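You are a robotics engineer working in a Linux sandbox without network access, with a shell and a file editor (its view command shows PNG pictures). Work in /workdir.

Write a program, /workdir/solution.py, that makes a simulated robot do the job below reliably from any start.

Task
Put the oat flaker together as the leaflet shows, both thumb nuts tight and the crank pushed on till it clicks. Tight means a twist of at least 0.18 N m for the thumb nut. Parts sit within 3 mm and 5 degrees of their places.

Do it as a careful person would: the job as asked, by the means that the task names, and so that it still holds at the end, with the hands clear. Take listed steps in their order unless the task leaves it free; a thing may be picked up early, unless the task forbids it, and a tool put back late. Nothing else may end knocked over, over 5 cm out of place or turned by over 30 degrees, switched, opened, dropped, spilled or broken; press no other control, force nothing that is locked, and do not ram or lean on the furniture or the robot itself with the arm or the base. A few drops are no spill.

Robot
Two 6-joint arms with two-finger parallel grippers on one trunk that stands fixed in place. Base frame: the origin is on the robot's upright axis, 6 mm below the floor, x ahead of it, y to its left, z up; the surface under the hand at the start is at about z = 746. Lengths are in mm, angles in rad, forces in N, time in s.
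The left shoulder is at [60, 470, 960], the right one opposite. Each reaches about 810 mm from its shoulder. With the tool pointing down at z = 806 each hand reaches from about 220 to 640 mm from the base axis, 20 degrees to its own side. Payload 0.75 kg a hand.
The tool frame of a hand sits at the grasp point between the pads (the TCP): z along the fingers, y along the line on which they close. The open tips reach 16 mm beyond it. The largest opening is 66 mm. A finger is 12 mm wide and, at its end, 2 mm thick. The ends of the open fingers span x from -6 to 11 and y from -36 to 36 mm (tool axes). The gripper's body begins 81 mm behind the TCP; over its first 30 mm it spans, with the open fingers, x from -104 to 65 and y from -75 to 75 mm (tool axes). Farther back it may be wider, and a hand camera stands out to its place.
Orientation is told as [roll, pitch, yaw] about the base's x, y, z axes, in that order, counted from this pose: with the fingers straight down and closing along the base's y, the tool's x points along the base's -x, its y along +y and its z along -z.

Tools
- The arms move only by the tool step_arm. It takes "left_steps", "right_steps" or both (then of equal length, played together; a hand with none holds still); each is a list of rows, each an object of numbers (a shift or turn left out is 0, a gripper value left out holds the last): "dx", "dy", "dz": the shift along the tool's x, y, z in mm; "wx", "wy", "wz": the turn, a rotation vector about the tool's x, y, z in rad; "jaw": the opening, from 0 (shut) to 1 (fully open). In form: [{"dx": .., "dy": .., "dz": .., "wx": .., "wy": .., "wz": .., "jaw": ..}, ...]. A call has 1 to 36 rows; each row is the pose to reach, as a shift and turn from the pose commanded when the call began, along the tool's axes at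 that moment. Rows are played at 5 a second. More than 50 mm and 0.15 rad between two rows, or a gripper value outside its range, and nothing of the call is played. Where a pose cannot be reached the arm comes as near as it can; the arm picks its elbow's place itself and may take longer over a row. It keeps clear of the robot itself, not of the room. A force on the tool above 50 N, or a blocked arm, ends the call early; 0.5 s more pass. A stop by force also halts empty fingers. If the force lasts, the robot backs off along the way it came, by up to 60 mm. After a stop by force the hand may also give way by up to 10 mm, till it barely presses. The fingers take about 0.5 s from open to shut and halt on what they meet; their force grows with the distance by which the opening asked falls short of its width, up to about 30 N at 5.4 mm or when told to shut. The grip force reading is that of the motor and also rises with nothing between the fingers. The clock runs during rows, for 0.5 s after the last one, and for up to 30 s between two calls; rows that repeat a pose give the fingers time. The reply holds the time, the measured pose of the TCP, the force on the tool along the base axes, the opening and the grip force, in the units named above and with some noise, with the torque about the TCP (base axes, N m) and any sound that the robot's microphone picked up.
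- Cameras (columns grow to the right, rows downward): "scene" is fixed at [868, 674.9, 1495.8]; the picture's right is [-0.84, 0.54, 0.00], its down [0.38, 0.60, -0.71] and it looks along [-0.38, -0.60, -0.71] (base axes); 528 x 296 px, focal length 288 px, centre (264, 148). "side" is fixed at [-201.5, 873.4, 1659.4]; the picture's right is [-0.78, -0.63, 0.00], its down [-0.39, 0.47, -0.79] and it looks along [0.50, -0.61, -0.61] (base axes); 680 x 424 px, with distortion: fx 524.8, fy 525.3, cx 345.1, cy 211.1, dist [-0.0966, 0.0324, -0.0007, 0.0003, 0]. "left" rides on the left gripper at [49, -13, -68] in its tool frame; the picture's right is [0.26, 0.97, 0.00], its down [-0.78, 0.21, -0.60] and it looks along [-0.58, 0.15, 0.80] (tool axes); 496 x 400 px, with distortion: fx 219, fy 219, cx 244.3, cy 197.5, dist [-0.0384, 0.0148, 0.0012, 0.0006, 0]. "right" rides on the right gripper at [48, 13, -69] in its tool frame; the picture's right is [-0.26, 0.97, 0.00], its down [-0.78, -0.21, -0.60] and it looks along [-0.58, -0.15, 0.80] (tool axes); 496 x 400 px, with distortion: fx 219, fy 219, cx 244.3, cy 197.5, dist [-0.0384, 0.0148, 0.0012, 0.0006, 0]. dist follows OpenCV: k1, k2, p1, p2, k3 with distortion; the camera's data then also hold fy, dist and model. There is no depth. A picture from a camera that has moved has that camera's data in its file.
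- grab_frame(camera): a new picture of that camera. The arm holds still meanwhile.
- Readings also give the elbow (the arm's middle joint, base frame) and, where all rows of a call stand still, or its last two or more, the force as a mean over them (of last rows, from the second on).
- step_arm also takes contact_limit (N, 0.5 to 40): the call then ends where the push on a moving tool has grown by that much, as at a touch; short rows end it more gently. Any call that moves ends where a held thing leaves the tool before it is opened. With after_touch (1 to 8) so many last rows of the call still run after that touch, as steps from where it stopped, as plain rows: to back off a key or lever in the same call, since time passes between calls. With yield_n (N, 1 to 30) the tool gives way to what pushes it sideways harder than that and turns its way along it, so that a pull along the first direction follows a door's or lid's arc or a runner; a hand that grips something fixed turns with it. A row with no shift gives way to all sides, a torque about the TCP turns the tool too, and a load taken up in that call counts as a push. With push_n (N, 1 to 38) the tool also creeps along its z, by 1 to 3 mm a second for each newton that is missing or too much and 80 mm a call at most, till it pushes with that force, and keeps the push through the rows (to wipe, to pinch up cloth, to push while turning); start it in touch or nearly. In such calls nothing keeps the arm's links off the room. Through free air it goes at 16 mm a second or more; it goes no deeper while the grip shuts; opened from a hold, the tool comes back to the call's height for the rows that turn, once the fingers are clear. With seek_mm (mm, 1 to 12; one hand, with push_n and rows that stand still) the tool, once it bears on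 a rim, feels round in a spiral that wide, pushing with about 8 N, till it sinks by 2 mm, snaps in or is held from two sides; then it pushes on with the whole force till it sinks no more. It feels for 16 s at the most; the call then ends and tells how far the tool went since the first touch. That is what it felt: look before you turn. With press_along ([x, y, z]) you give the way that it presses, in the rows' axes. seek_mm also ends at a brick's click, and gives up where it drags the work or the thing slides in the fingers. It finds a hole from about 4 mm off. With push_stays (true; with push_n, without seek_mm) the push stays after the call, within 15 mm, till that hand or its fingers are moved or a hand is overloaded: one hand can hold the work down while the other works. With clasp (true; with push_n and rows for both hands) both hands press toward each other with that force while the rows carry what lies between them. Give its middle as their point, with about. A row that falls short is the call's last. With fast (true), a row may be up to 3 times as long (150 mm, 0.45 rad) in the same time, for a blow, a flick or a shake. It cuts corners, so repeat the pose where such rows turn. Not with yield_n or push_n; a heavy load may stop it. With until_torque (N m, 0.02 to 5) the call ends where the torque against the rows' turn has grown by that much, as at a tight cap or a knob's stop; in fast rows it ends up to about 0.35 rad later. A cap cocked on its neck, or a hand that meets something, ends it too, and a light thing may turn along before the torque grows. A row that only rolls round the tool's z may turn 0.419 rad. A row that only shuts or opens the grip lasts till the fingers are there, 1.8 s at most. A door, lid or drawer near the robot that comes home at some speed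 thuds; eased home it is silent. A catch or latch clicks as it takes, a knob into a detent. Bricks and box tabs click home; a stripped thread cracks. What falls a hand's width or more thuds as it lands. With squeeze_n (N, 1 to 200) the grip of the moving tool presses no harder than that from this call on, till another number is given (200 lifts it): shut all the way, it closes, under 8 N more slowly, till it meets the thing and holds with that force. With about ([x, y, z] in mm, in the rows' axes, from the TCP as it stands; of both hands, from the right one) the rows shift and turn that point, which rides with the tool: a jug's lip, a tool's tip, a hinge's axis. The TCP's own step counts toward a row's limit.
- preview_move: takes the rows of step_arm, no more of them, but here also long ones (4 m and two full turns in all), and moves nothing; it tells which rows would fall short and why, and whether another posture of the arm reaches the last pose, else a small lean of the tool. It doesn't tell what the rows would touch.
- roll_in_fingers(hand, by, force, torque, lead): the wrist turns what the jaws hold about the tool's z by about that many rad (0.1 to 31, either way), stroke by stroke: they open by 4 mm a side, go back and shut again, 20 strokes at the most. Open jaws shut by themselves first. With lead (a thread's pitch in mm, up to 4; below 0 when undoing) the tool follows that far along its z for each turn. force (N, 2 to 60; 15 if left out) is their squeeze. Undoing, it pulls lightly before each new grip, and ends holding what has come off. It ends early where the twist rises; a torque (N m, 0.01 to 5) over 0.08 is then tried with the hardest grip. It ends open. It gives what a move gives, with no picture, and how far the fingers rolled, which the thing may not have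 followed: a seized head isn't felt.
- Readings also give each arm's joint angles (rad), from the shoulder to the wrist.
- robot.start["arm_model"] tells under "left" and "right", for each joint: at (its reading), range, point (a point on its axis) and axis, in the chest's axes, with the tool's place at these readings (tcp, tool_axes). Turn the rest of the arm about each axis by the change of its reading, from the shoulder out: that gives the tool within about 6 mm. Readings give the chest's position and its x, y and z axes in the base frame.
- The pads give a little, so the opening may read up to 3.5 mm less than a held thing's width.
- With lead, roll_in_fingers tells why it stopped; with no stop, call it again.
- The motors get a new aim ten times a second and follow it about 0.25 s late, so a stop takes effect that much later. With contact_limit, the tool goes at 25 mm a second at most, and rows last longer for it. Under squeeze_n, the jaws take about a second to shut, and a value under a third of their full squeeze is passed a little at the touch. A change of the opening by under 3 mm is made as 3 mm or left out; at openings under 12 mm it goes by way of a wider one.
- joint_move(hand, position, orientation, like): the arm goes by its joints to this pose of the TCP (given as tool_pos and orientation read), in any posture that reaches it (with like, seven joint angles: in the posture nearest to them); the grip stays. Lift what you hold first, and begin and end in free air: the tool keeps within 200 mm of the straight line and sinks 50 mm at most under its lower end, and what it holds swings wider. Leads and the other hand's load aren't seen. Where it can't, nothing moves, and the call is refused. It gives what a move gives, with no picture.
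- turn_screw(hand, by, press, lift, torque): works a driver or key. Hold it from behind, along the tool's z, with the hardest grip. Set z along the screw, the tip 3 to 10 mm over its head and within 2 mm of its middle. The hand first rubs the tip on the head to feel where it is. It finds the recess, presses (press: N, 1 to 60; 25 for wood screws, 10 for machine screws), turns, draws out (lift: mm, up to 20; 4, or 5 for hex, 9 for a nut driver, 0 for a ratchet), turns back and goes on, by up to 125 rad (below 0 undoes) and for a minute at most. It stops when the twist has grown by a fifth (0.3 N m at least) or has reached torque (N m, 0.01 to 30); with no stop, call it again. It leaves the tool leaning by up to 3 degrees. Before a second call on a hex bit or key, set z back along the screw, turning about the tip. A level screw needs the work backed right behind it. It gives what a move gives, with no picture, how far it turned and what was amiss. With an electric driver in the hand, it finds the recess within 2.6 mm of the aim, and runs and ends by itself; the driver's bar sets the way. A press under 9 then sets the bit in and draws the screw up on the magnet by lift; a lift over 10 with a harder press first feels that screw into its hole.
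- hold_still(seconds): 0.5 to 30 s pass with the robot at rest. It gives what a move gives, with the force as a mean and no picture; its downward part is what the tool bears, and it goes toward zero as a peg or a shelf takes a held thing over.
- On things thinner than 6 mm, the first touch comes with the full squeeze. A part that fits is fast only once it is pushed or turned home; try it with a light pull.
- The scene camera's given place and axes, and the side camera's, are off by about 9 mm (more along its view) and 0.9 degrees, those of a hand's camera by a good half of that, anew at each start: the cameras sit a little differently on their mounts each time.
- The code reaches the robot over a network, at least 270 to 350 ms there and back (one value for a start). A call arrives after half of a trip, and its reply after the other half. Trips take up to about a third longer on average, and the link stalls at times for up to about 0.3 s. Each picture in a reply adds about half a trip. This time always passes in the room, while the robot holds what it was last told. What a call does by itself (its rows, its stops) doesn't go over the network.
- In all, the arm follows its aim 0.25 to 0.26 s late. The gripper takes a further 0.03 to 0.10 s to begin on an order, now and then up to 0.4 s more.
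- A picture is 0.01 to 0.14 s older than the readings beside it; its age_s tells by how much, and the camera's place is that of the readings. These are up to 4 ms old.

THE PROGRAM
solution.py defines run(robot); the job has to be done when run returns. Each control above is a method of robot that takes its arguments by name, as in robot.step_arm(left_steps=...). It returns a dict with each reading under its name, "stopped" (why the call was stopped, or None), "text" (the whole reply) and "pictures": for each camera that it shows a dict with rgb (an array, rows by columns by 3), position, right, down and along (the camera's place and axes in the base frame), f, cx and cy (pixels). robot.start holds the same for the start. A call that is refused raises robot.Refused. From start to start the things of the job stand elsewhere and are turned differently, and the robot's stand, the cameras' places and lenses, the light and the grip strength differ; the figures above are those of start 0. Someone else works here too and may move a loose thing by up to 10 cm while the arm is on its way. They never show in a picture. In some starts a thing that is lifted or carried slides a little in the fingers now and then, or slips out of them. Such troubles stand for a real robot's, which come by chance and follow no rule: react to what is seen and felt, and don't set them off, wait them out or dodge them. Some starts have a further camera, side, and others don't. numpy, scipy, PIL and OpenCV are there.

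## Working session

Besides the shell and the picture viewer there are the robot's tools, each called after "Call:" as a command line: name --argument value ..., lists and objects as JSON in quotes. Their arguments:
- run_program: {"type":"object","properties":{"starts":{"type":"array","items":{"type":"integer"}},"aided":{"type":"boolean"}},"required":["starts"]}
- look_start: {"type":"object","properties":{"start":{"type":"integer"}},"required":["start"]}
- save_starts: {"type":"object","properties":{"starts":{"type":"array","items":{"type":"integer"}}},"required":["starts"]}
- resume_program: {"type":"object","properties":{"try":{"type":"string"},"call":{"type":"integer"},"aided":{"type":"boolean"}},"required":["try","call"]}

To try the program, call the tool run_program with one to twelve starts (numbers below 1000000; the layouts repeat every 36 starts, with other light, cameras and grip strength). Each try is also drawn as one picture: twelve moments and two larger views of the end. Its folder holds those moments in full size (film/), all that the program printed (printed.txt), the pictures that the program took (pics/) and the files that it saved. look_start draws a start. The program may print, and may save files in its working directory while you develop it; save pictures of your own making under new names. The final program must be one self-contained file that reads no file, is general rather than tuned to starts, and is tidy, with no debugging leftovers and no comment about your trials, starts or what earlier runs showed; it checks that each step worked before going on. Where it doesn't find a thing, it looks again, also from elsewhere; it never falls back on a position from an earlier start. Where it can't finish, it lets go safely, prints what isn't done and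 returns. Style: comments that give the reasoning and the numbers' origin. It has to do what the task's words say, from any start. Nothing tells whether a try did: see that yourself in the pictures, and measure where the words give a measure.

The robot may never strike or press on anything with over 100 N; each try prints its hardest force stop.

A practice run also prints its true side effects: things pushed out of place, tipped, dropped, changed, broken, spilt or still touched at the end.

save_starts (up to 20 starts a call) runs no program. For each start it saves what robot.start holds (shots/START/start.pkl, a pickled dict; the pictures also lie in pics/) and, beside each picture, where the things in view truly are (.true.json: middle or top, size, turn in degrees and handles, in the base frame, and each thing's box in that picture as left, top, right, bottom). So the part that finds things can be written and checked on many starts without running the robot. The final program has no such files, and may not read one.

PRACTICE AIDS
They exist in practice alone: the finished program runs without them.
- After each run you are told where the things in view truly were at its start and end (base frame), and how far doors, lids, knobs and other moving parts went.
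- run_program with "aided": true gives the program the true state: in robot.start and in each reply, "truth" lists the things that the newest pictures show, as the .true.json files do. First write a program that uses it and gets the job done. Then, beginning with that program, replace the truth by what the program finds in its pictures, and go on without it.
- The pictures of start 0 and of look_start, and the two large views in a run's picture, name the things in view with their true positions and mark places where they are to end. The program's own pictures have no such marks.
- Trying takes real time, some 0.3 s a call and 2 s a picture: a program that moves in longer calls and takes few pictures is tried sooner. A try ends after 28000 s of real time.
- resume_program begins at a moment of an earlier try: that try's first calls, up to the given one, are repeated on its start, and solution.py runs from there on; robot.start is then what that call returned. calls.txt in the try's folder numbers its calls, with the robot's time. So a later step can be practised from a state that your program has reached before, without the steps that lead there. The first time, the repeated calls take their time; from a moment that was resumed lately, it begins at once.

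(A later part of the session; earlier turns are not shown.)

```bash
cd /workdir && ls && wc -l src/*.py dev/*.py
```

```text
__pycache__
dev
pics
runs
shots
solution.py
src
start0
    95 src/a_head.py
   143 src/b_shape.py
   223 src/c_picture.py
    75 src/d_links.py
   128 src/e_parts.py
   172 src/f_belief.py
   125 src/g_search.py
    99 src/h_room.py
   209 src/i_arm.py
   162 src/j_scout.py
    21 src/z_run.py
    33 dev/bases.py
    34 dev/bundle.py
    22 dev/core.py
     6 dev/data.py
    21 dev/ex1.py
    11 dev/ex2.py
    20 dev/ex3.py
    36 dev/ex4.py
    61 dev/ex5.py
    26 dev/fake.py
    59 dev/fitparts.py
    25 dev/geo.py
    69 dev/hooks.py
    37 dev/lib0.py
    86 dev/lib1.py
    12 dev/models0.py
    49 dev/models1.py
    19 dev/mont.py
    13 dev/t1.py
     8 dev/t10.py
    15 dev/t2.py
    35 dev/t3.py
    14 dev/t4.py
    21 dev/t5.py
    34 dev/t6.py
    19 dev/t7.py
    15 dev/t8.py
    12 dev/t9.py
    11 dev/truth.py
     6 dev/v.py
  2281 total
```

```bash
cd /workdir && cat src/a_head.py src/b_shape.py src/c_picture.py
```

```text
"""Puts the oat flaker together.  Lengths are in mm, angles in rad."""
import itertools
import math

import cv2
import numpy as np
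from scipy.spatial import ConvexHull
from scipy.spatial.transform import Rotation

cv2.setNumThreads(1)
X, Y, Z = np.eye(3)
DEG = math.pi / 180
HANDS = ("left", "right")


# ---------------------------------------------------------------- poses

def unit(v):
    return v / (np.linalg.norm(v, axis=-1, keepdims=True) + 1e-12)


def skew(v):
    return np.array([[0, -v[2], v[1]], [v[2], 0, -v[0]], [-v[1], v[0], 0]])


def rot(w):
    """Rotation matrix of a rotation vector."""
    return cv2.Rodrigues(np.asarray(w, float))[0]


def rotvec(R):
    return Rotation.from_matrix(R).as_rotvec()


def wrap(a, period=2 * math.pi):
    return (a + period / 2) % period - period / 2


def pose(p=(0, 0, 0), R=None):
    T = np.eye(4)
    T[:3, 3] = p
    if R is not None:
        T[:3, :3] = R
    return T


def inv(T):
    return np.linalg.inv(T)


def carry(T, points):
    """Points taken along by a pose; with many poses, one row of points for each."""
    return np.asarray(points, float) @ T[..., :3, :3].swapaxes(-1, -2) + (T[:3, 3] if T.ndim == 2 else T[:, None, :3, 3])


def nudge(T, d):
    """T shifted by d[:3] and turned by d[3:6] about its own origin, both along the outer axes."""
    return pose(T[:3, 3] + d[:3], rot(d[3:6]) @ T[:3, :3])


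def gap(A, B):
    """The nudge that takes B to A."""
    return np.r_[A[:3, 3] - B[:3, 3], rotvec(A[:3, :3] @ B[:3, :3].T)]


def lever(r):
    """How a nudge of one point shows at a point r farther on the same rigid thing."""
    A = np.eye(6)
    A[:3, 3:] = -skew(r)
    return A


def both(R):
    """Turns both halves of a nudge."""
    return np.kron(np.eye(2), R)


def shifted(T, v):
    return pose(T[:3, 3] + v, T[:3, :3])


def yaw_of(T):
    return math.atan2(T[1, 0] - T[0, 1], T[0, 0] + T[1, 1])


def level(p, yaw=0.0):
    return pose(p, rot(yaw * Z))


def between(A, B, t):
    return nudge(A, t * gap(B, A))


class Trouble(Exception):
    """A step has not worked; the message says what was seen or felt."""


# ---------------------------------------------------------------- shapes

class Shape:
    """A thing as its sharp edges (for matching pictures) and convex solids (for hiding and bumping).

    An edge is kept as short pieces: middle, run, the normals of its two faces, and a flag for
    the rim of a hole (1 if it is darker inside, 2 if it may be either).  Barrels are round walls, whose outline depends on the point of view.
    """

    def __init__(self, spacing=1.5):
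        self.spacing = spacing
        self.pieces, self.barrels, self.corners = [], [], []

    def line(self, a, b, n1, n2, hole=0):
        a, b = np.asarray(a, float), np.asarray(b, float)
        n = max(1, round(np.linalg.norm(b - a) / self.spacing))
        for i in range(n):
            self.pieces.append(np.r_[a + (b - a) * (i + .5) / n, (b - a) / n, n1, n2, hole])
        return self

    def ring(self, centre, r, axis=Z, hole=0):
        """The rim between a flat face that looks along the axis and a round wall."""
        n = max(12, round(2 * math.pi * r / self.spacing))
        for out in circle(axis, n):
            wall = -out if hole else out
            self.pieces.append(np.r_[centre + r * out, np.cross(axis, out) * 2 * math.pi * r / n, axis, wall, hole])
        return self

    def solid(self, points):
        self.corners.append(np.array(points, float))
        return self

    def box(self, xs, ys, zs):
        return self.solid(list(itertools.product(xs, ys, zs)))

    def prism(self, outline, u, v, lo, hi):
        """The edges of a counter-clockwise outline in the (u, v) plane, drawn out along u x v."""
        w = np.cross(u, v)
        p = [a * u + b * v for a, b in outline]
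        out = [unit(np.cross(b - a, w)) for a, b in zip(p, p[1:] + p[:1])]
        for i, (a, b) in enumerate(zip(p, p[1:] + p[:1])):
            self.line(a + lo * w, b + lo * w, -w, out[i]).line(a + hi * w, b + hi * w, w, out[i])
            if out[i] @ out[i - 1] < .85:
                self.line(a + lo * w, a + hi * w, out[i], out[i - 1])
        return self

    def lathe(self, profile, centre=(0, 0, 0), axis=Z):
        """Round walls through the (radius, height) points, which rise along the axis."""
        ends = [(np.asarray(centre) + h * axis, r) for r, h in profile]
        for (a, ra), (b, rb) in zip(ends, ends[1:]):
            if np.linalg.norm(b - a) > .01:
                self.barrels.append((a, b, ra, rb))
                self.solid(np.r_[a + ra * circle(axis, 14), b + rb * circle(axis, 14)])
        return self

    def done(self, coarse=5.0):
        """Also lays points along the solids' edges: where two convex solids meet, an edge of one is in the other."""
        self.edges = np.array(self.pieces).reshape(-1, 13)
        hulls = [ConvexHull(c) for c in self.corners]
        planes = [np.unique(h.equations.round(5), axis=0) for h in hulls]
        self.planes = np.concatenate(planes)
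        self.starts = np.cumsum([0] + [len(p) for p in planes[:-1]])
        self.hull = np.concatenate(self.corners)
        self.low, self.high = self.hull.min(0), self.hull.max(0)
        self.middle = (self.low + self.high) / 2
        self.radius = np.linalg.norm(self.hull - self.middle, axis=1).max()
        bones = []
        for h in hulls:
            for face, corner in itertools.product(range(len(h.simplices)), range(3)):
                other = h.neighbors[face, corner]
                if other > face and h.equations[face, :3] @ h.equations[other, :3] < .999:
                    a, b = h.points[np.delete(h.simplices[face], corner)]
                    bones.append(np.linspace(a, b, 2 + int(np.linalg.norm(b - a) / coarse)))
        bones = np.concatenate([self.hull] + bones)
        self.bones = bones[np.unique(np.round(bones / (.5 * coarse)), axis=0, return_index=True)[1]]
        return self

    def seen_from(self, eye):
        """Middles, runs and weights of the edges that face the eye, and the way to their lighter side if known."""
        e = self.edges
        to_eye = unit(eye - e[:, :3])
        f1, f2 = (e[:, 6:9] * to_eye).sum(1), (e[:, 9:12] * to_eye).sum(1)
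        low, high = np.minimum(f1, f2), np.maximum(f1, f2)
        # a fold beside a face seen nearly edge-on melts into the outline next to it
        weight = np.where(low <= 0, 1.0, np.clip((low - .08) * 4, 0, .6))
        weight[e[:, 12] > 0] = 1.5
        keep = np.where(e[:, 12] > 0, f1 > .12, high > 0) & (weight > 0)
        rows = [np.c_[e[:, :6], weight, -e[:, 9:12] * (e[:, 12:] == 1)][keep]]
        for a, b, ra, rb in self.barrels:
            length = np.linalg.norm(b - a)
            axis, slope = (b - a) / length, (rb - ra) / length
            along = (eye - a) @ axis
            side = eye - a - along * axis
            c = (ra + slope * along) / (np.linalg.norm(side) + 1e-9)
            if abs(c) < .97:
                n = max(1, round(length / self.spacing))
                t = (np.arange(n)[:, None] + .5) / n
                for sign in (1, -1):
                    out = c * unit(side) + sign * math.sqrt(1 - c * c) * np.cross(axis, unit(side))
                    run = b - a + (rb - ra) * out
                    rows.append(np.c_[a + ra * out + t * run, np.tile(np.r_[run / n, 1, 0, 0, 0], (n, 1))])
        e = np.concatenate(rows)
        return e[:, :3], e[:, 3:6], e[:, 6], e[:, 7:]

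    def hides(self, eye, points, grow=-.5):
        """Which of the points have a solid between them and the eye."""
        rays = points - eye
        t = np.clip(rays @ (self.middle - eye) / (rays * rays).sum(1), 0, 1)
        near = np.linalg.norm(eye + t[:, None] * rays - self.middle, axis=1) < self.radius + max(grow, 0)
        hidden = np.zeros(len(points), bool)
        if near.any():
            start = self.planes[:, :3] @ eye + self.planes[:, 3] - grow
            rate = rays[near] @ self.planes[:, :3].T
            cross = -start / np.where(rate == 0, 1e-9, rate)
            enter = np.maximum.reduceat(np.where(rate < 0, cross, 0), self.starts, axis=1)
            leave = np.minimum.reduceat(np.where(rate >= 0, cross, 1), self.starts, axis=1)
            hidden[near] = (np.maximum(enter, 0) < np.minimum(leave, 1)).any(1)
        return hidden

    def distance(self, points):
        """A lower bound of each point's distance from the solids; below zero inside."""
        d = points @ self.planes[:, :3].T + self.planes[:, 3]
        return np.maximum.reduceat(d, self.starts, axis=1).min(1)

    def nearest(self, points, cap):
        """The same for the nearest point of each row of points, up to `cap`."""
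        near = ((points > self.low - cap) & (points < self.high + cap)).all(-1)
        d = np.full(near.shape, float(cap))
        if near.any():
            d[near] = np.minimum(self.distance(points[near]), cap)
        return d.min(-1)


def circle(axis, n):
    u = unit(np.cross(axis, X if abs(axis[0]) < .9 else Y))
    a = 2 * math.pi * (np.arange(n)[:, None] + .5) / n
    return np.cos(a) * u + np.sin(a) * np.cross(axis, u)


def oblong(a, b):
    return [(-a, -b), (a, -b), (a, b), (-a, b)]


# ---------------------------------------------------------------- matching shapes to pictures

class Picture:
    """A camera picture with its lens and its colour gradients."""

    BINS = 8

    def __init__(self, data):
        self.rgb = data["rgb"].astype(np.float32)
        self.h, self.w = self.rgb.shape[:2]
        self.f = np.array([data["f"], data.get("fy", data["f"])], float)
        self.c = np.array([data["cx"], data["cy"]], float)
        self.dist = np.array(data.get("dist", [0] * 5), float)
        u, _, vt = np.linalg.svd(np.array([data["right"], data["down"], data["along"]], float).T)
        self.told = pose(data["position"], u @ vt)
        # brightness, red against blue and green against both; hue counts more, as shade leaves it alone
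        mix = np.array([[1 / 3, 1 / 3, 1 / 3], [.8, 0, -.8], [-.8, 1.6, -.8]], np.float32)
        layers = cv2.GaussianBlur(self.rgb, (0, 0), .7) @ mix.T
        layers[..., 1:] = cv2.GaussianBlur(np.ascontiguousarray(layers[..., 1:]), (0, 0), .7)
        # contrast is taken against the brightness nearby, so that a shadowed edge counts as a lit one does
        near = cv2.GaussianBlur(layers[..., 0], (0, 0), 5)[..., None] + 25
        self.gx = cv2.Sobel(layers, cv2.CV_32F, 1, 0) / 8 / near
        self.gy = cv2.Sobel(layers, cv2.CV_32F, 0, 1) / 8 / near
        self.maps = {}

    def project(self, p):
        x, y = (p[..., i] / np.maximum(p[..., 2], 1) for i in (0, 1))
        r2 = np.minimum(x * x + y * y, 4)
        k1, k2, p1, p2, k3 = self.dist
        s = 1 + r2 * (k1 + r2 * (k2 + r2 * k3))
        return self.c + self.f * np.stack([x * s + 2 * p1 * x * y + p2 * (r2 + 2 * x * x),
                                           y * s + 2 * p2 * x * y + p1 * (r2 + 2 * y * y)], -1)

    def rays(self, uv):
        K = np.array([[self.f[0], 0, self.c[0]], [0, self.f[1], self.c[1]], [0, 0, 1]])
        xy = cv2.undistortPoints(np.array(uv, float).reshape(-1, 1, 2), K, self.dist).reshape(-1, 2)
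        return np.c_[xy, np.ones(len(xy))]

    def inside(self, uv, margin=3):
        return (uv > margin).all(-1) & (uv < [self.w - 1 - margin, self.h - 1 - margin]).all(-1)

    @staticmethod
    def read(layer, uv):
        uv = uv.astype(np.float32)
        return cv2.remap(layer, uv[..., 0], uv[..., 1], cv2.INTER_LINEAR, borderMode=cv2.BORDER_REPLICATE)

    @staticmethod
    def clarity(across, along):
        """0 to 1 from squared gradients; wood grain gives about 0.02 a pixel, a real edge 0.05 and more."""
        e = np.maximum(across - 2 * along, 0)
        return e / (e + .035 ** 2)

    def nearness(self, reach):
        """For each edge direction: how clear an edge lies within about that many pixels."""
        if reach not in self.maps:
            xx, xy, yy = ((a * b).sum(2) for a, b in ((self.gx, self.gx), (self.gx, self.gy), (self.gy, self.gy)))
            disc = cv2.getStructuringElement(cv2.MORPH_ELLIPSE, (2 * (reach // 2) + 1,) * 2)
            layers = []
            for a in np.arange(self.BINS) * math.pi / self.BINS:
                c, s = math.cos(a), math.sin(a)
                across = c * c * xx + 2 * c * s * xy + s * s * yy
                m = cv2.dilate(self.clarity(across, xx + yy - across), disc)
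                # print and other clutter has edges everywhere, and so proves little
                layers.append(cv2.GaussianBlur(m, (0, 0), reach / 2) - .6 * cv2.blur(m, (6 * reach + 9,) * 2))
            self.maps[reach] = np.array(layers)
        return self.maps[reach]

    def peaks(self, uv, normal, dark, reach):
        """The three clearest edges across each sample: their offsets in pixels and their clarity."""
        steps = np.arange(-reach - .5, reach + .6, .5)
        at = uv[:, None] + steps[:, None] * normal[:, None]
        gx, gy = self.read(self.gx, at), self.read(self.gy, at)
        nx, ny = normal[:, :1, None], normal[:, 1:, None]
        g = gx * nx + gy * ny
        e = (g * g).sum(2)
        clear = self.clarity(e, ((gx * ny - gy * nx) ** 2).sum(2))
        clear *= np.where(dark[:, None] * g[..., 0] < 0, .15, 1)
        e = np.sqrt(e)
        a, b, c = e[:, :-2], e[:, 1:-1], e[:, 2:]
        # of two clear edges side by side the stronger one is the better guess
        clear = clear[:, 1:-1] * ((b >= a) & (b > c)) * np.sqrt(b / (e.max(1, keepdims=True) + 1e-9))
        offset = steps[1:-1] + .25 * (a - c) / np.minimum(a - 2 * b + c, -1e-9)
        best = np.argsort(-clear, axis=1)[:, :3]
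        return np.take_along_axis(offset, best, 1), np.take_along_axis(clear, best, 1)


class Outline:
    """The edges of a shape that a picture should show, and how they move with its pose and size.

    The seven unknowns are a nudge of the shape in the camera's frame and a change of its size.
    `covers` lists (shape, pose in the camera's frame, size, margin) of what may stand in front.
    """

    def __init__(self, pic, shape, T, size, covers=(), most=260):
        eye = inv(T)[:3, 3] / size
        p, run, weight, lighter = shape.seen_from(eye)
        q = carry(T, p * size)
        uv = pic.project(q)
        tangent = pic.project(carry(T, (p + run / 2) * size)) - pic.project(carry(T, (p - run / 2) * size))
        weight = weight * np.linalg.norm(tangent, axis=1)
        self.whole = weight.sum()
        keep = np.flatnonzero((q[:, 2] > 15) & pic.inside(uv))
        # pieces are thinned evenly along the edges, to one in about 2.5 pixels at the most
        total = np.cumsum(weight[keep])
        step = max(2.5, weight[keep].sum() / (1.5 * most))
        marks = np.floor(total / step)
        count = np.diff(marks, prepend=0)
        keep, count = keep[count > 0], count[count > 0]
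        free = ~shape.hides(eye, p[keep])
        self.whole -= step * count[~free].sum()
        for other, U, other_size, margin in covers:
            back = inv(U)
            free[free] = ~other.hides(back[:3, 3] / other_size, carry(back, q[keep[free]]) / other_size, margin)
        keep = keep[free]
        self.pic, self.size = pic, size
        self.local, self.run, self.lighter = p[keep], run[keep], lighter[keep]
        self.weight = step * count[free]
        self.length = self.weight.sum()
        if len(keep):
            self.place(T, size)

    def place(self, T, size):
        pic, R = self.pic, T[:3, :3]
        arm = self.local @ R.T * size
        q = arm + T[:3, 3]
        self.uv = pic.project(q)
        D = np.stack([pic.project(q + .1 * a) - self.uv for a in (X, Y, Z)], 2) * 10
        tangent = unit(np.einsum("nij,nj->ni", D, self.run @ R.T))
        self.normal = np.c_[-tangent[:, 1], tangent[:, 0]]
        self.dark = np.sign((np.einsum("nij,nj->ni", D, self.lighter @ R.T) * self.normal).sum(1))
        self.J2 = np.concatenate([D, np.cross(arm[:, None], D), np.einsum("nij,nj->ni", D, arm / size)[..., None]], 2)
        self.J = np.einsum("ni,nij->nj", self.normal, self.J2)

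    def guesses(self, root, rng, most):
        """Likely offsets from the prior (in units of its square root), by a random search from coarse to fine."""
        pick = np.linspace(0, len(self.uv) - 1, min(len(self.uv), 110)).astype(int)
        uv, J, w = self.uv[pick], self.J2[pick] @ root, self.weight[pick] / self.weight[pick].sum()
        angle = np.arctan2(self.normal[pick, 1], self.normal[pick, 0])
        bins = np.round(angle / math.pi * Picture.BINS).astype(int) % Picture.BINS
        # the search runs along the directions in which the prior moves the outline most
        _, swing, axes = np.linalg.svd((J * np.sqrt(w)[:, None, None]).reshape(-1, 7), full_matrices=False)
        J = (J @ axes.T).reshape(-1, 7).astype(np.float32)

        def score(z, reach):
            at = np.rint(uv + (z.astype(np.float32) @ J.T).reshape(len(z), -1, 2)).astype(int)
            value = self.pic.nearness(reach)[bins, np.clip(at[..., 1], 0, self.pic.h - 1),
                                             np.clip(at[..., 0], 0, self.pic.w - 1)]
            return (value * self.pic.inside(at, 1)) @ w - .004 * (z * z).sum(1)

        def leaders(z, value, n, apart):
            order, found = z[np.argsort(-value)], []
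            while len(order) and len(found) < n:
                found.append(order[0])
                order = order[np.linalg.norm((order - order[0]) * swing, axis=1) > apart]
            return np.array(found)

        reach = 6 if swing[0] > 7 else 3
        count = int(np.clip(12 * np.prod(np.maximum(2.5 * swing / reach, 1)), 200, 5000))
        z = rng.normal(size=(count, 7)) * np.clip(swing / reach, 0, 1.25)
        z = leaders(z, score(z, reach), 3 * most, reach)
        for reach, stride in [(6, 4), (6, 3), (3, 2.5), (3, 1.5), (3, 1)][0 if reach == 6 else 2:]:
            trial = z[:, None] + rng.normal(size=(len(z), 50, 7)) * np.minimum(.6 * stride / swing, .5)
            trial[:, 0] = z
            value = score(trial.reshape(-1, 7), reach).reshape(len(z), -1)
            z = trial[np.arange(len(z)), value.argmax(1)]
        return leaders(z, value.max(1), most, 2.5) @ axes


class Match:
    """The pose and size of a shape that best explain a picture's edges, given a prior with covariance P.

    `share` is the part of the expected edge length that was found; `info` and `pull` are the
    picture's own say (inverse covariance and gradient) at the pose found.
    """

    NOISE = 1.6  # px, as if each pixel of edge were that far off: neighbours err together, by about 0.3 px

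    def __init__(self, pic, shape, T, size, P, covers=(), tries=4):
        self.share, self.merit, self.length, self.seen, self.T, self.size = 0.0, -np.inf, 0.0, 0.0, T, size
        line = Outline(pic, shape, T, size, covers)
        if line.length < 25:
            return
        values, vectors = np.linalg.eigh(P)
        root = vectors * np.sqrt(np.maximum(values, 1e-14))
        starts = [np.zeros(7)]
        if np.sqrt(((line.J @ root) ** 2).sum(1).mean()) > 1.5:
            starts += list(line.guesses(root, np.random.default_rng(0), tries))
        for z in starts:
            if np.abs(line.J @ root @ z).max() > 8:
                own = Outline(pic, shape, nudge(T, root @ z), size + root[6] @ z, covers)
            else:
                own = line
            if own.length >= 25:
                z, merit = self.settle(own, T, size, root, z, ((4, 2.0), (3, 1.2), (2, .8)))[:2]
                merit = merit * min(1, own.length / line.length) * min(line.length, 400) / 6 - z @ z / 2
                if merit > self.merit:
                    self.merit, best = merit, z
        if self.merit > -np.inf:
            line = Outline(pic, shape, nudge(T, root @ best), size + root[6] @ best, covers, most=500)
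            if line.length >= 25:
                z, self.share, self.info, self.pull = self.settle(line, T, size, root, best, ((2, .9), (2, .7)))
                self.T, self.size, self.surprise = nudge(T, root @ z), size + root[6] @ z, math.sqrt(z @ z)
                self.line, self.length, self.seen = line, line.length, line.length / max(line.whole, 1)

    def settle(self, line, T, size, root, z, rounds):
        """Weighted least squares, in which each sample leans toward the edges near it."""
        for reach, sigma in rounds:
            line.place(nudge(T, root @ z), size + root[6] @ z)
            offset, clear = line.pic.peaks(line.uv, line.normal, line.dark, reach)
            A, start = line.J @ root, z
            for _ in range(4):
                miss = offset - (A @ (z - start))[:, None]
                like = clear * np.exp(-.5 * (miss / sigma) ** 2)
                w = like / (like.sum(1, keepdims=True) + .15) * (line.weight / self.NOISE ** 2)[:, None]
                wsum, wmiss = w.sum(1), (w * miss).sum(1)
                step = np.linalg.solve(A.T * wsum @ A + np.eye(7), A.T @ wmiss - z)
                z = z + step
        line.found = like.max(1)
        line.miss = (w * offset).sum(1) / (wsum + 1e-9)
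        line.trust = wsum
        return z, line.found @ line.weight / line.length, line.J.T * wsum @ line.J, line.J.T @ (wmiss - wsum * (A @ step))
```

```bash
cd /workdir && cat src/d_links.py src/e_parts.py
```

```text
# ---------------------------------------------------------------- the arms' geometry

# Link lengths and joint ranges as robot.start["arm_model"] gives them.  The joints are waist,
# shoulder, elbow, forearm roll, wrist pitch and tool roll, all signed as on the right arm.
SHOULDER = {"left": np.array([60., 470, 960]), "right": np.array([60., -470, 960])}
UPPER_ARM, FOREARM, HAND = np.array([59.55, 0, 300]), 300.0, 199.7
LOWEST = np.array([-3.05, -1.81, .04, -3.05, -1.83, -3.05])
HIGHEST = np.array([3.05, 1.22, 3.10, 3.05, 2.19, 3.05])
FINGERS_DOWN = np.diag([-1., 1, -1])
TOOL_IN_WRIST = np.array([[0, 0, 1.], [0, 1, 0], [-1, 0, 0]])
# Where the hand cameras' pictures say they sit in the tool frame.
MOUNT = {"left": pose([48.85, -11.85, -69.35], rot([-.5435, -.418, 1.2634])),
         "right": pose([47.17, 13.45, -69.8], rot([-.4485, -.5817, 1.7585]))}


def chain(hand, q):
    """The tool's pose, and each joint's axis and a point on it."""
    waist = rot(q[0] * Z)
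    elbow = SHOULDER[hand] + waist @ rot(q[1] * Y) @ UPPER_ARM
    fore = waist @ rot((q[1] + q[2] - math.pi / 2) * Y)
    wrist = elbow + FOREARM * fore[:, 0]
    rolled = fore @ rot(q[3] * X)
    last = rolled @ rot(q[4] * Y) @ rot(q[5] * X)
    axes = np.array([Z, waist[:, 1], waist[:, 1], fore[:, 0], rolled[:, 1], last[:, 0]])
    points = np.array([SHOULDER[hand], SHOULDER[hand], elbow, wrist, wrist, wrist])
    return pose(wrist + HAND * last[:, 0], last @ TOOL_IN_WRIST), axes, points


def tool_at(hand, q):
    return chain(hand, q)[0]


def jacobian(hand, q):
    T, axes, points = chain(hand, q)
    return np.r_[np.cross(axes, T[:3, 3] - points).T, axes.T]


def joints_for(hand, T):
    """Joint angles for one pose or many, elbow up and wrist pitched down; NaN where out of reach."""
    T = np.asarray(T)
    w = T[..., :3, 3] - HAND * T[..., :3, 2] - SHOULDER[hand]
    upper, lean = np.linalg.norm(UPPER_ARM), math.atan2(UPPER_ARM[0], UPPER_ARM[2])
    c = ((w * w).sum(-1) - upper ** 2 - FOREARM ** 2) / (2 * upper * FOREARM)
    bend = np.arccos(np.where(np.abs(c) <= 1, c, np.nan))
    waist = np.arctan2(w[..., 1], w[..., 0])
    shoulder = (np.arctan2(np.hypot(w[..., 0], w[..., 1]), w[..., 2]) - lean
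                - np.arctan2(FOREARM * np.sin(bend), upper + FOREARM * np.cos(bend)))
    dip = shoulder + bend + lean - math.pi / 2
    fore = np.stack([np.cos(waist) * np.cos(dip), np.sin(waist) * np.cos(dip), -np.sin(dip)], -1)
    side = np.stack([-np.sin(waist), np.cos(waist), 0 * waist], -1)
    M = np.stack([fore, side, np.cross(fore, side)], -2) @ T[..., :3, :3] @ TOOL_IN_WRIST.T
    return np.stack([waist, shoulder, bend + lean, np.arctan2(M[..., 1, 0], -M[..., 2, 0]),
                     np.arccos(np.clip(M[..., 0, 0], -1, 1)), np.arctan2(M[..., 0, 1], M[..., 0, 2])], -1)


def weight_torques(hand, q, load=0.0):
    """The torque (N m) of the links' weight and a held load (kg) about each joint.

    The masses are rough ones for an arm of this class; only the proportions matter,
    as the give per N m is estimated.
    """
    T, axes, points = chain(hand, q)
    masses = [(.8, (points[1] + points[2]) / 2, 2), (.85, (points[2] + points[3]) / 2, 3),
              (.75, points[3] + 90 * T[:3, 2], 5), (load, T[:3, 3], 5)]
    torque = np.zeros(6)
    for mass, centre, last in masses:
        torque[:last] += (np.cross(centre - points, -.00981 * mass * Z) * axes).sum(1)[:last]
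    return torque


def leaning(heading, tilt, roll=0.0):
    """The tool's axes when its fingers point down and, by `tilt`, toward the heading."""
    return rot(heading * Z) @ rot(-tilt * Y) @ FINGERS_DOWN @ rot(roll * Z)


# ---------------------------------------------------------------- the kit and the hand

# The kit's sizes were measured in close pictures and are given for its largest make; all parts
# share one factor, which is estimated.  Each part's frame is as in the finished flaker: x away
# from the robot, z up, the origin under its middle.
ROD_Y, ROD_TOP = 56.0, 142.9
SADDLE, BLOCK_HIGH, CLAMP_HIGH, PLATE_HIGH = 85.5, 19.6, 16.0, 14.0
SEAT_X, SEAT_FLOOR, SHAFT = 17.5, 9.0, 4.9
SOCKET = np.array([-52., 84, 0])
BASE_HIGH, TRAY_FLOOR = 17.8, 5.0


def mirrored(half):
    return half + [(-u, v) for u, v in half[::-1]]


def base_shape():
    s = Shape(2).prism(oblong(75, 100), X, Y, -BASE_HIGH, 0).box((-75, 75), (-100, 100), (-BASE_HIGH, 0))
    for y in (ROD_Y, -ROD_Y):
        groove = [np.array([u, v + y, 0]) for u, v in oblong(55.7, 9.77)]
        for a, b in zip(groove, groove[1:] + groove[:1]):
            s.line(a, b, Z, unit(np.cross(Z, b - a)), hole=1)
        s.lathe([(2.8, 0), (2.8, ROD_TOP - 1)], y * Y).ring(y * Y + ROD_TOP * Z, 2.1)
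    s.lathe([(10.3, 0), (10.3, 21.7)], SOCKET).ring(SOCKET + 21.7 * Z, 10.3).ring(SOCKET + 21.7 * Z, 7.4, hole=1)
    return s.ring(0 * Z, 26.4, hole=1)


def side_shape():
    post = [(55.2, 110), (51.6, 115.4), (40.6, 115.4), (37, 110), (37, SADDLE)]
    s = Shape(2).prism(mirrored([(55.2, 0)] + post), X, Z, -9, 9).box((-55.2, 55.2), (-9, 9), (0, SADDLE))
    for sign in (1, -1):
        s.solid([(sign * u, y, v) for u, v in [(55.2, SADDLE)] + post for y in (-9, 9)])
    return s.ring(SADDLE * Z, 3.6, hole=1)


def block_shape():
    h, a, b = BLOCK_HIGH, SEAT_X + 5.4, SEAT_X - 5.4
    half = [(36.6, 0), (36.6, h), (a + 1.3, h), (a, h - 2), (a, SEAT_FLOOR), (b, SEAT_FLOOR), (b, h - 2), (b - 1.3, h)]
    s = Shape(1.2).prism(mirrored(half), X, Z, -9, 9).box((-36.6, 36.6), (-9, 9), (0, SEAT_FLOOR))
    for xs in ((-36.6, -a), (-b, b), (a, 36.6)):
        s.box(xs, (-9, 9), (0, h))
    return s.ring(h * Z, 3.55, hole=1).ring(0 * Z, 3.55, -Z, hole=1)


def slab_shape(a, b, h, holes):
    s = Shape(1.3).prism(oblong(a, b), X, Y, 0, h).box((-a, a), (-b, b), (0, h))
    for y, r, kind in holes:
        s.ring(y * Y + h * Z, r, hole=kind).ring(y * Y, r, -Z, hole=kind)
    return s


def roller_shape(right_end):
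    s = Shape().lathe([(17, -43.5), (17, 43.5)], axis=Y).ring(43.5 * Y, 17, Y).ring(-43.5 * Y, 17, -Y)
    s.lathe([(SHAFT, 43.5), (SHAFT, 67.4)], axis=Y).ring(67.4 * Y, SHAFT, Y)
    return s.lathe([(SHAFT, -right_end), (SHAFT, -43.5)], axis=Y).ring(-right_end * Y, SHAFT, -Y)


def crank_shape():
    """The origin is at the mouth of the hub."""
    s = Shape(1.2).lathe([(10.8, -24), (10.8, 0)], axis=Y).ring(0 * Y, 10.8, Y).ring(-24 * Y, 10.8, -Y)
    s.prism([(-6.8, -79.6), (6.8, -79.6), (6.8, -10), (-6.8, -10)], X, Z, 19.4, 23.8)
    s.box((-6.8, 6.8), (-23.8, -19.4), (-79.6, 0)).ring(0 * Y, 5.3, Y, hole=1)
    return s.lathe([(10.8, -65), (10.8, -25)], -72 * Z, Y).ring(-72 * Z - 65.6 * Y, 9.8, -Y)


def hopper_shape():
    s = Shape(2).lathe([(16, 0), (16, 16), (47.3, 63), (47.3, 86)]).ring(0 * Z, 16, -Z)
    return s.ring(86 * Z, 47.3).ring(86 * Z, 44.6, hole=1)


def lid_shape():
    s = Shape().lathe([(50, 8), (50, 15)]).ring(8 * Z, 50, -Z).ring(15 * Z, 50).lathe([(43, 0), (43, 8)])
    return s.lathe([(8, 15), (8, 26)]).lathe([(12, 26), (12, 37)]).ring(26 * Z, 12, -Z).ring(38 * Z, 11)


def tray_shape(holders):
    s = Shape(4).prism([(165, -130), (165, 130), (155, 140), (-155, 140), (-165, 130), (-165, -130),
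                        (-155, -140), (155, -140)], X, Y, 1, 10).box((-165, 165), (-140, 140), (0, TRAY_FLOOR))
    for sign in (1, -1):
        s.box((159 * sign, 165 * sign), (-140, 140), (0, 11)).box((-165, 165), (134 * sign, 140 * sign), (0, 11))
    for x, y, r, h in holders:
        s.solid(np.array([x, y, 0]) + np.r_[r * circle(Z, 8), r * circle(Z, 8) + h * Z])
    return s


SHAPES = {kind: shape.done(12 if "tray" in kind else 5) for kind, shape in {
    "base": base_shape(), "side": side_shape(), "block": block_shape(), "crank": crank_shape(),
    "clamp": slab_shape(36.5, 9, CLAMP_HIGH, [(0, 3.57, 1)]), "hopper": hopper_shape(), "lid": lid_shape(),
    "plate": slab_shape(26.9, 74.9, PLATE_HIGH, [(0, 16.85, 2), (ROD_Y, 3.8, 1), (-ROD_Y, 3.8, 1)]),
    "long roller": roller_shape(91.4), "short roller": roller_shape(67.4),
    "nut": Shape(1).lathe([(7.8, 0), (7.8, 5)]).lathe([(12.5, 5), (12.5, 18)]).ring(5 * Z, 12.5, -Z)
    .ring(18 * Z, 12.5).ring(18 * Z, 3.05, hole=1),
    "cup": Shape().lathe([(24, 0), (27.9, 52)]).ring(0 * Z, 24, -Z).ring(52 * Z, 27.9).ring(52 * Z, 24.8, hole=2),
    "brush": Shape().lathe([(6.6, 0), (6.6, 22), (7.8, 45), (7, 78), (7, 90), (9.4, 115)]).ring(115 * Z, 9.4),
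    "left tray": tray_shape([(-24.5, 23, 11, 27)]),
    "right tray": tray_shape([(95, 72, 21, 20)] + [(x, y, 10, 24) for x in (-115.5, -40.5) for y in (-9, 99)]),
}.items()}

# kg, from the volumes and materials
MASS = {"side": .12, "block": .03, "clamp": .03, "plate": .07, "nut": .05, "cup": .06, "brush": .015,
        "long roller": .3, "short roller": .3, "crank": .1, "hopper": .15, "lid": .07}


def finger_pose(sign, opening):
    return pose(sign * opening / 2 * Y, np.diag([1., sign, 1]))


# A finger in the tool frame, y counted from the inside of its tip.  The fingers part by 5
# degrees from the tips back.  The three edges are those that the hand's camera always sees.
TIP_FAR, TIP_NEAR, TIP_BACK = np.array([-1.6, 0, 16.3]), np.array([8.1, 0, 16.3]), np.array([8.1, 2.1, 16.3])
INNER_END, OUTER_END = np.array([-22.1, 5.6, -40.6]), np.array([14.6, 15.8, -15.6])
FINGER = (Shape().solid([TIP_FAR, TIP_NEAR, TIP_BACK, TIP_FAR + 2.1 * Y, OUTER_END, (-13, 15.8, -15.6), INNER_END,
                         (19, 5.2, -36), (19, 25, -36), (-22, 27, -40.6)])
          .solid([(x, y, z) for y in (6, 28) for x, z in [(-22, -40), (19, -35), (27, -41), (31, -49), (29, -56),
                                                          (21, -80), (-21, -80), (-25, -54)]]).done())
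# the rail, the motor and wrist, the housing on the far side and the camera
PALM = (Shape().box((-22, 22), (-76, 76), (-107, -79)).box((-35, 35), (-34, 34), (-230, -107))
        .box((-120, -35), (-23, 23), (-146, -98)).box((20, 65), (-24, 24), (-95, -71)).done(10))


def open_fingers():
    s = Shape(1).box((0, 1), (0, 1), (-200, -199))
    for sign in (1, -1):
        for a, b in ((TIP_FAR, INNER_END), (TIP_BACK, OUTER_END), (TIP_FAR, TIP_NEAR)):
            s.line(*carry(finger_pose(sign, 66), [a, b]), -Z, Z)
    return s.done()
```

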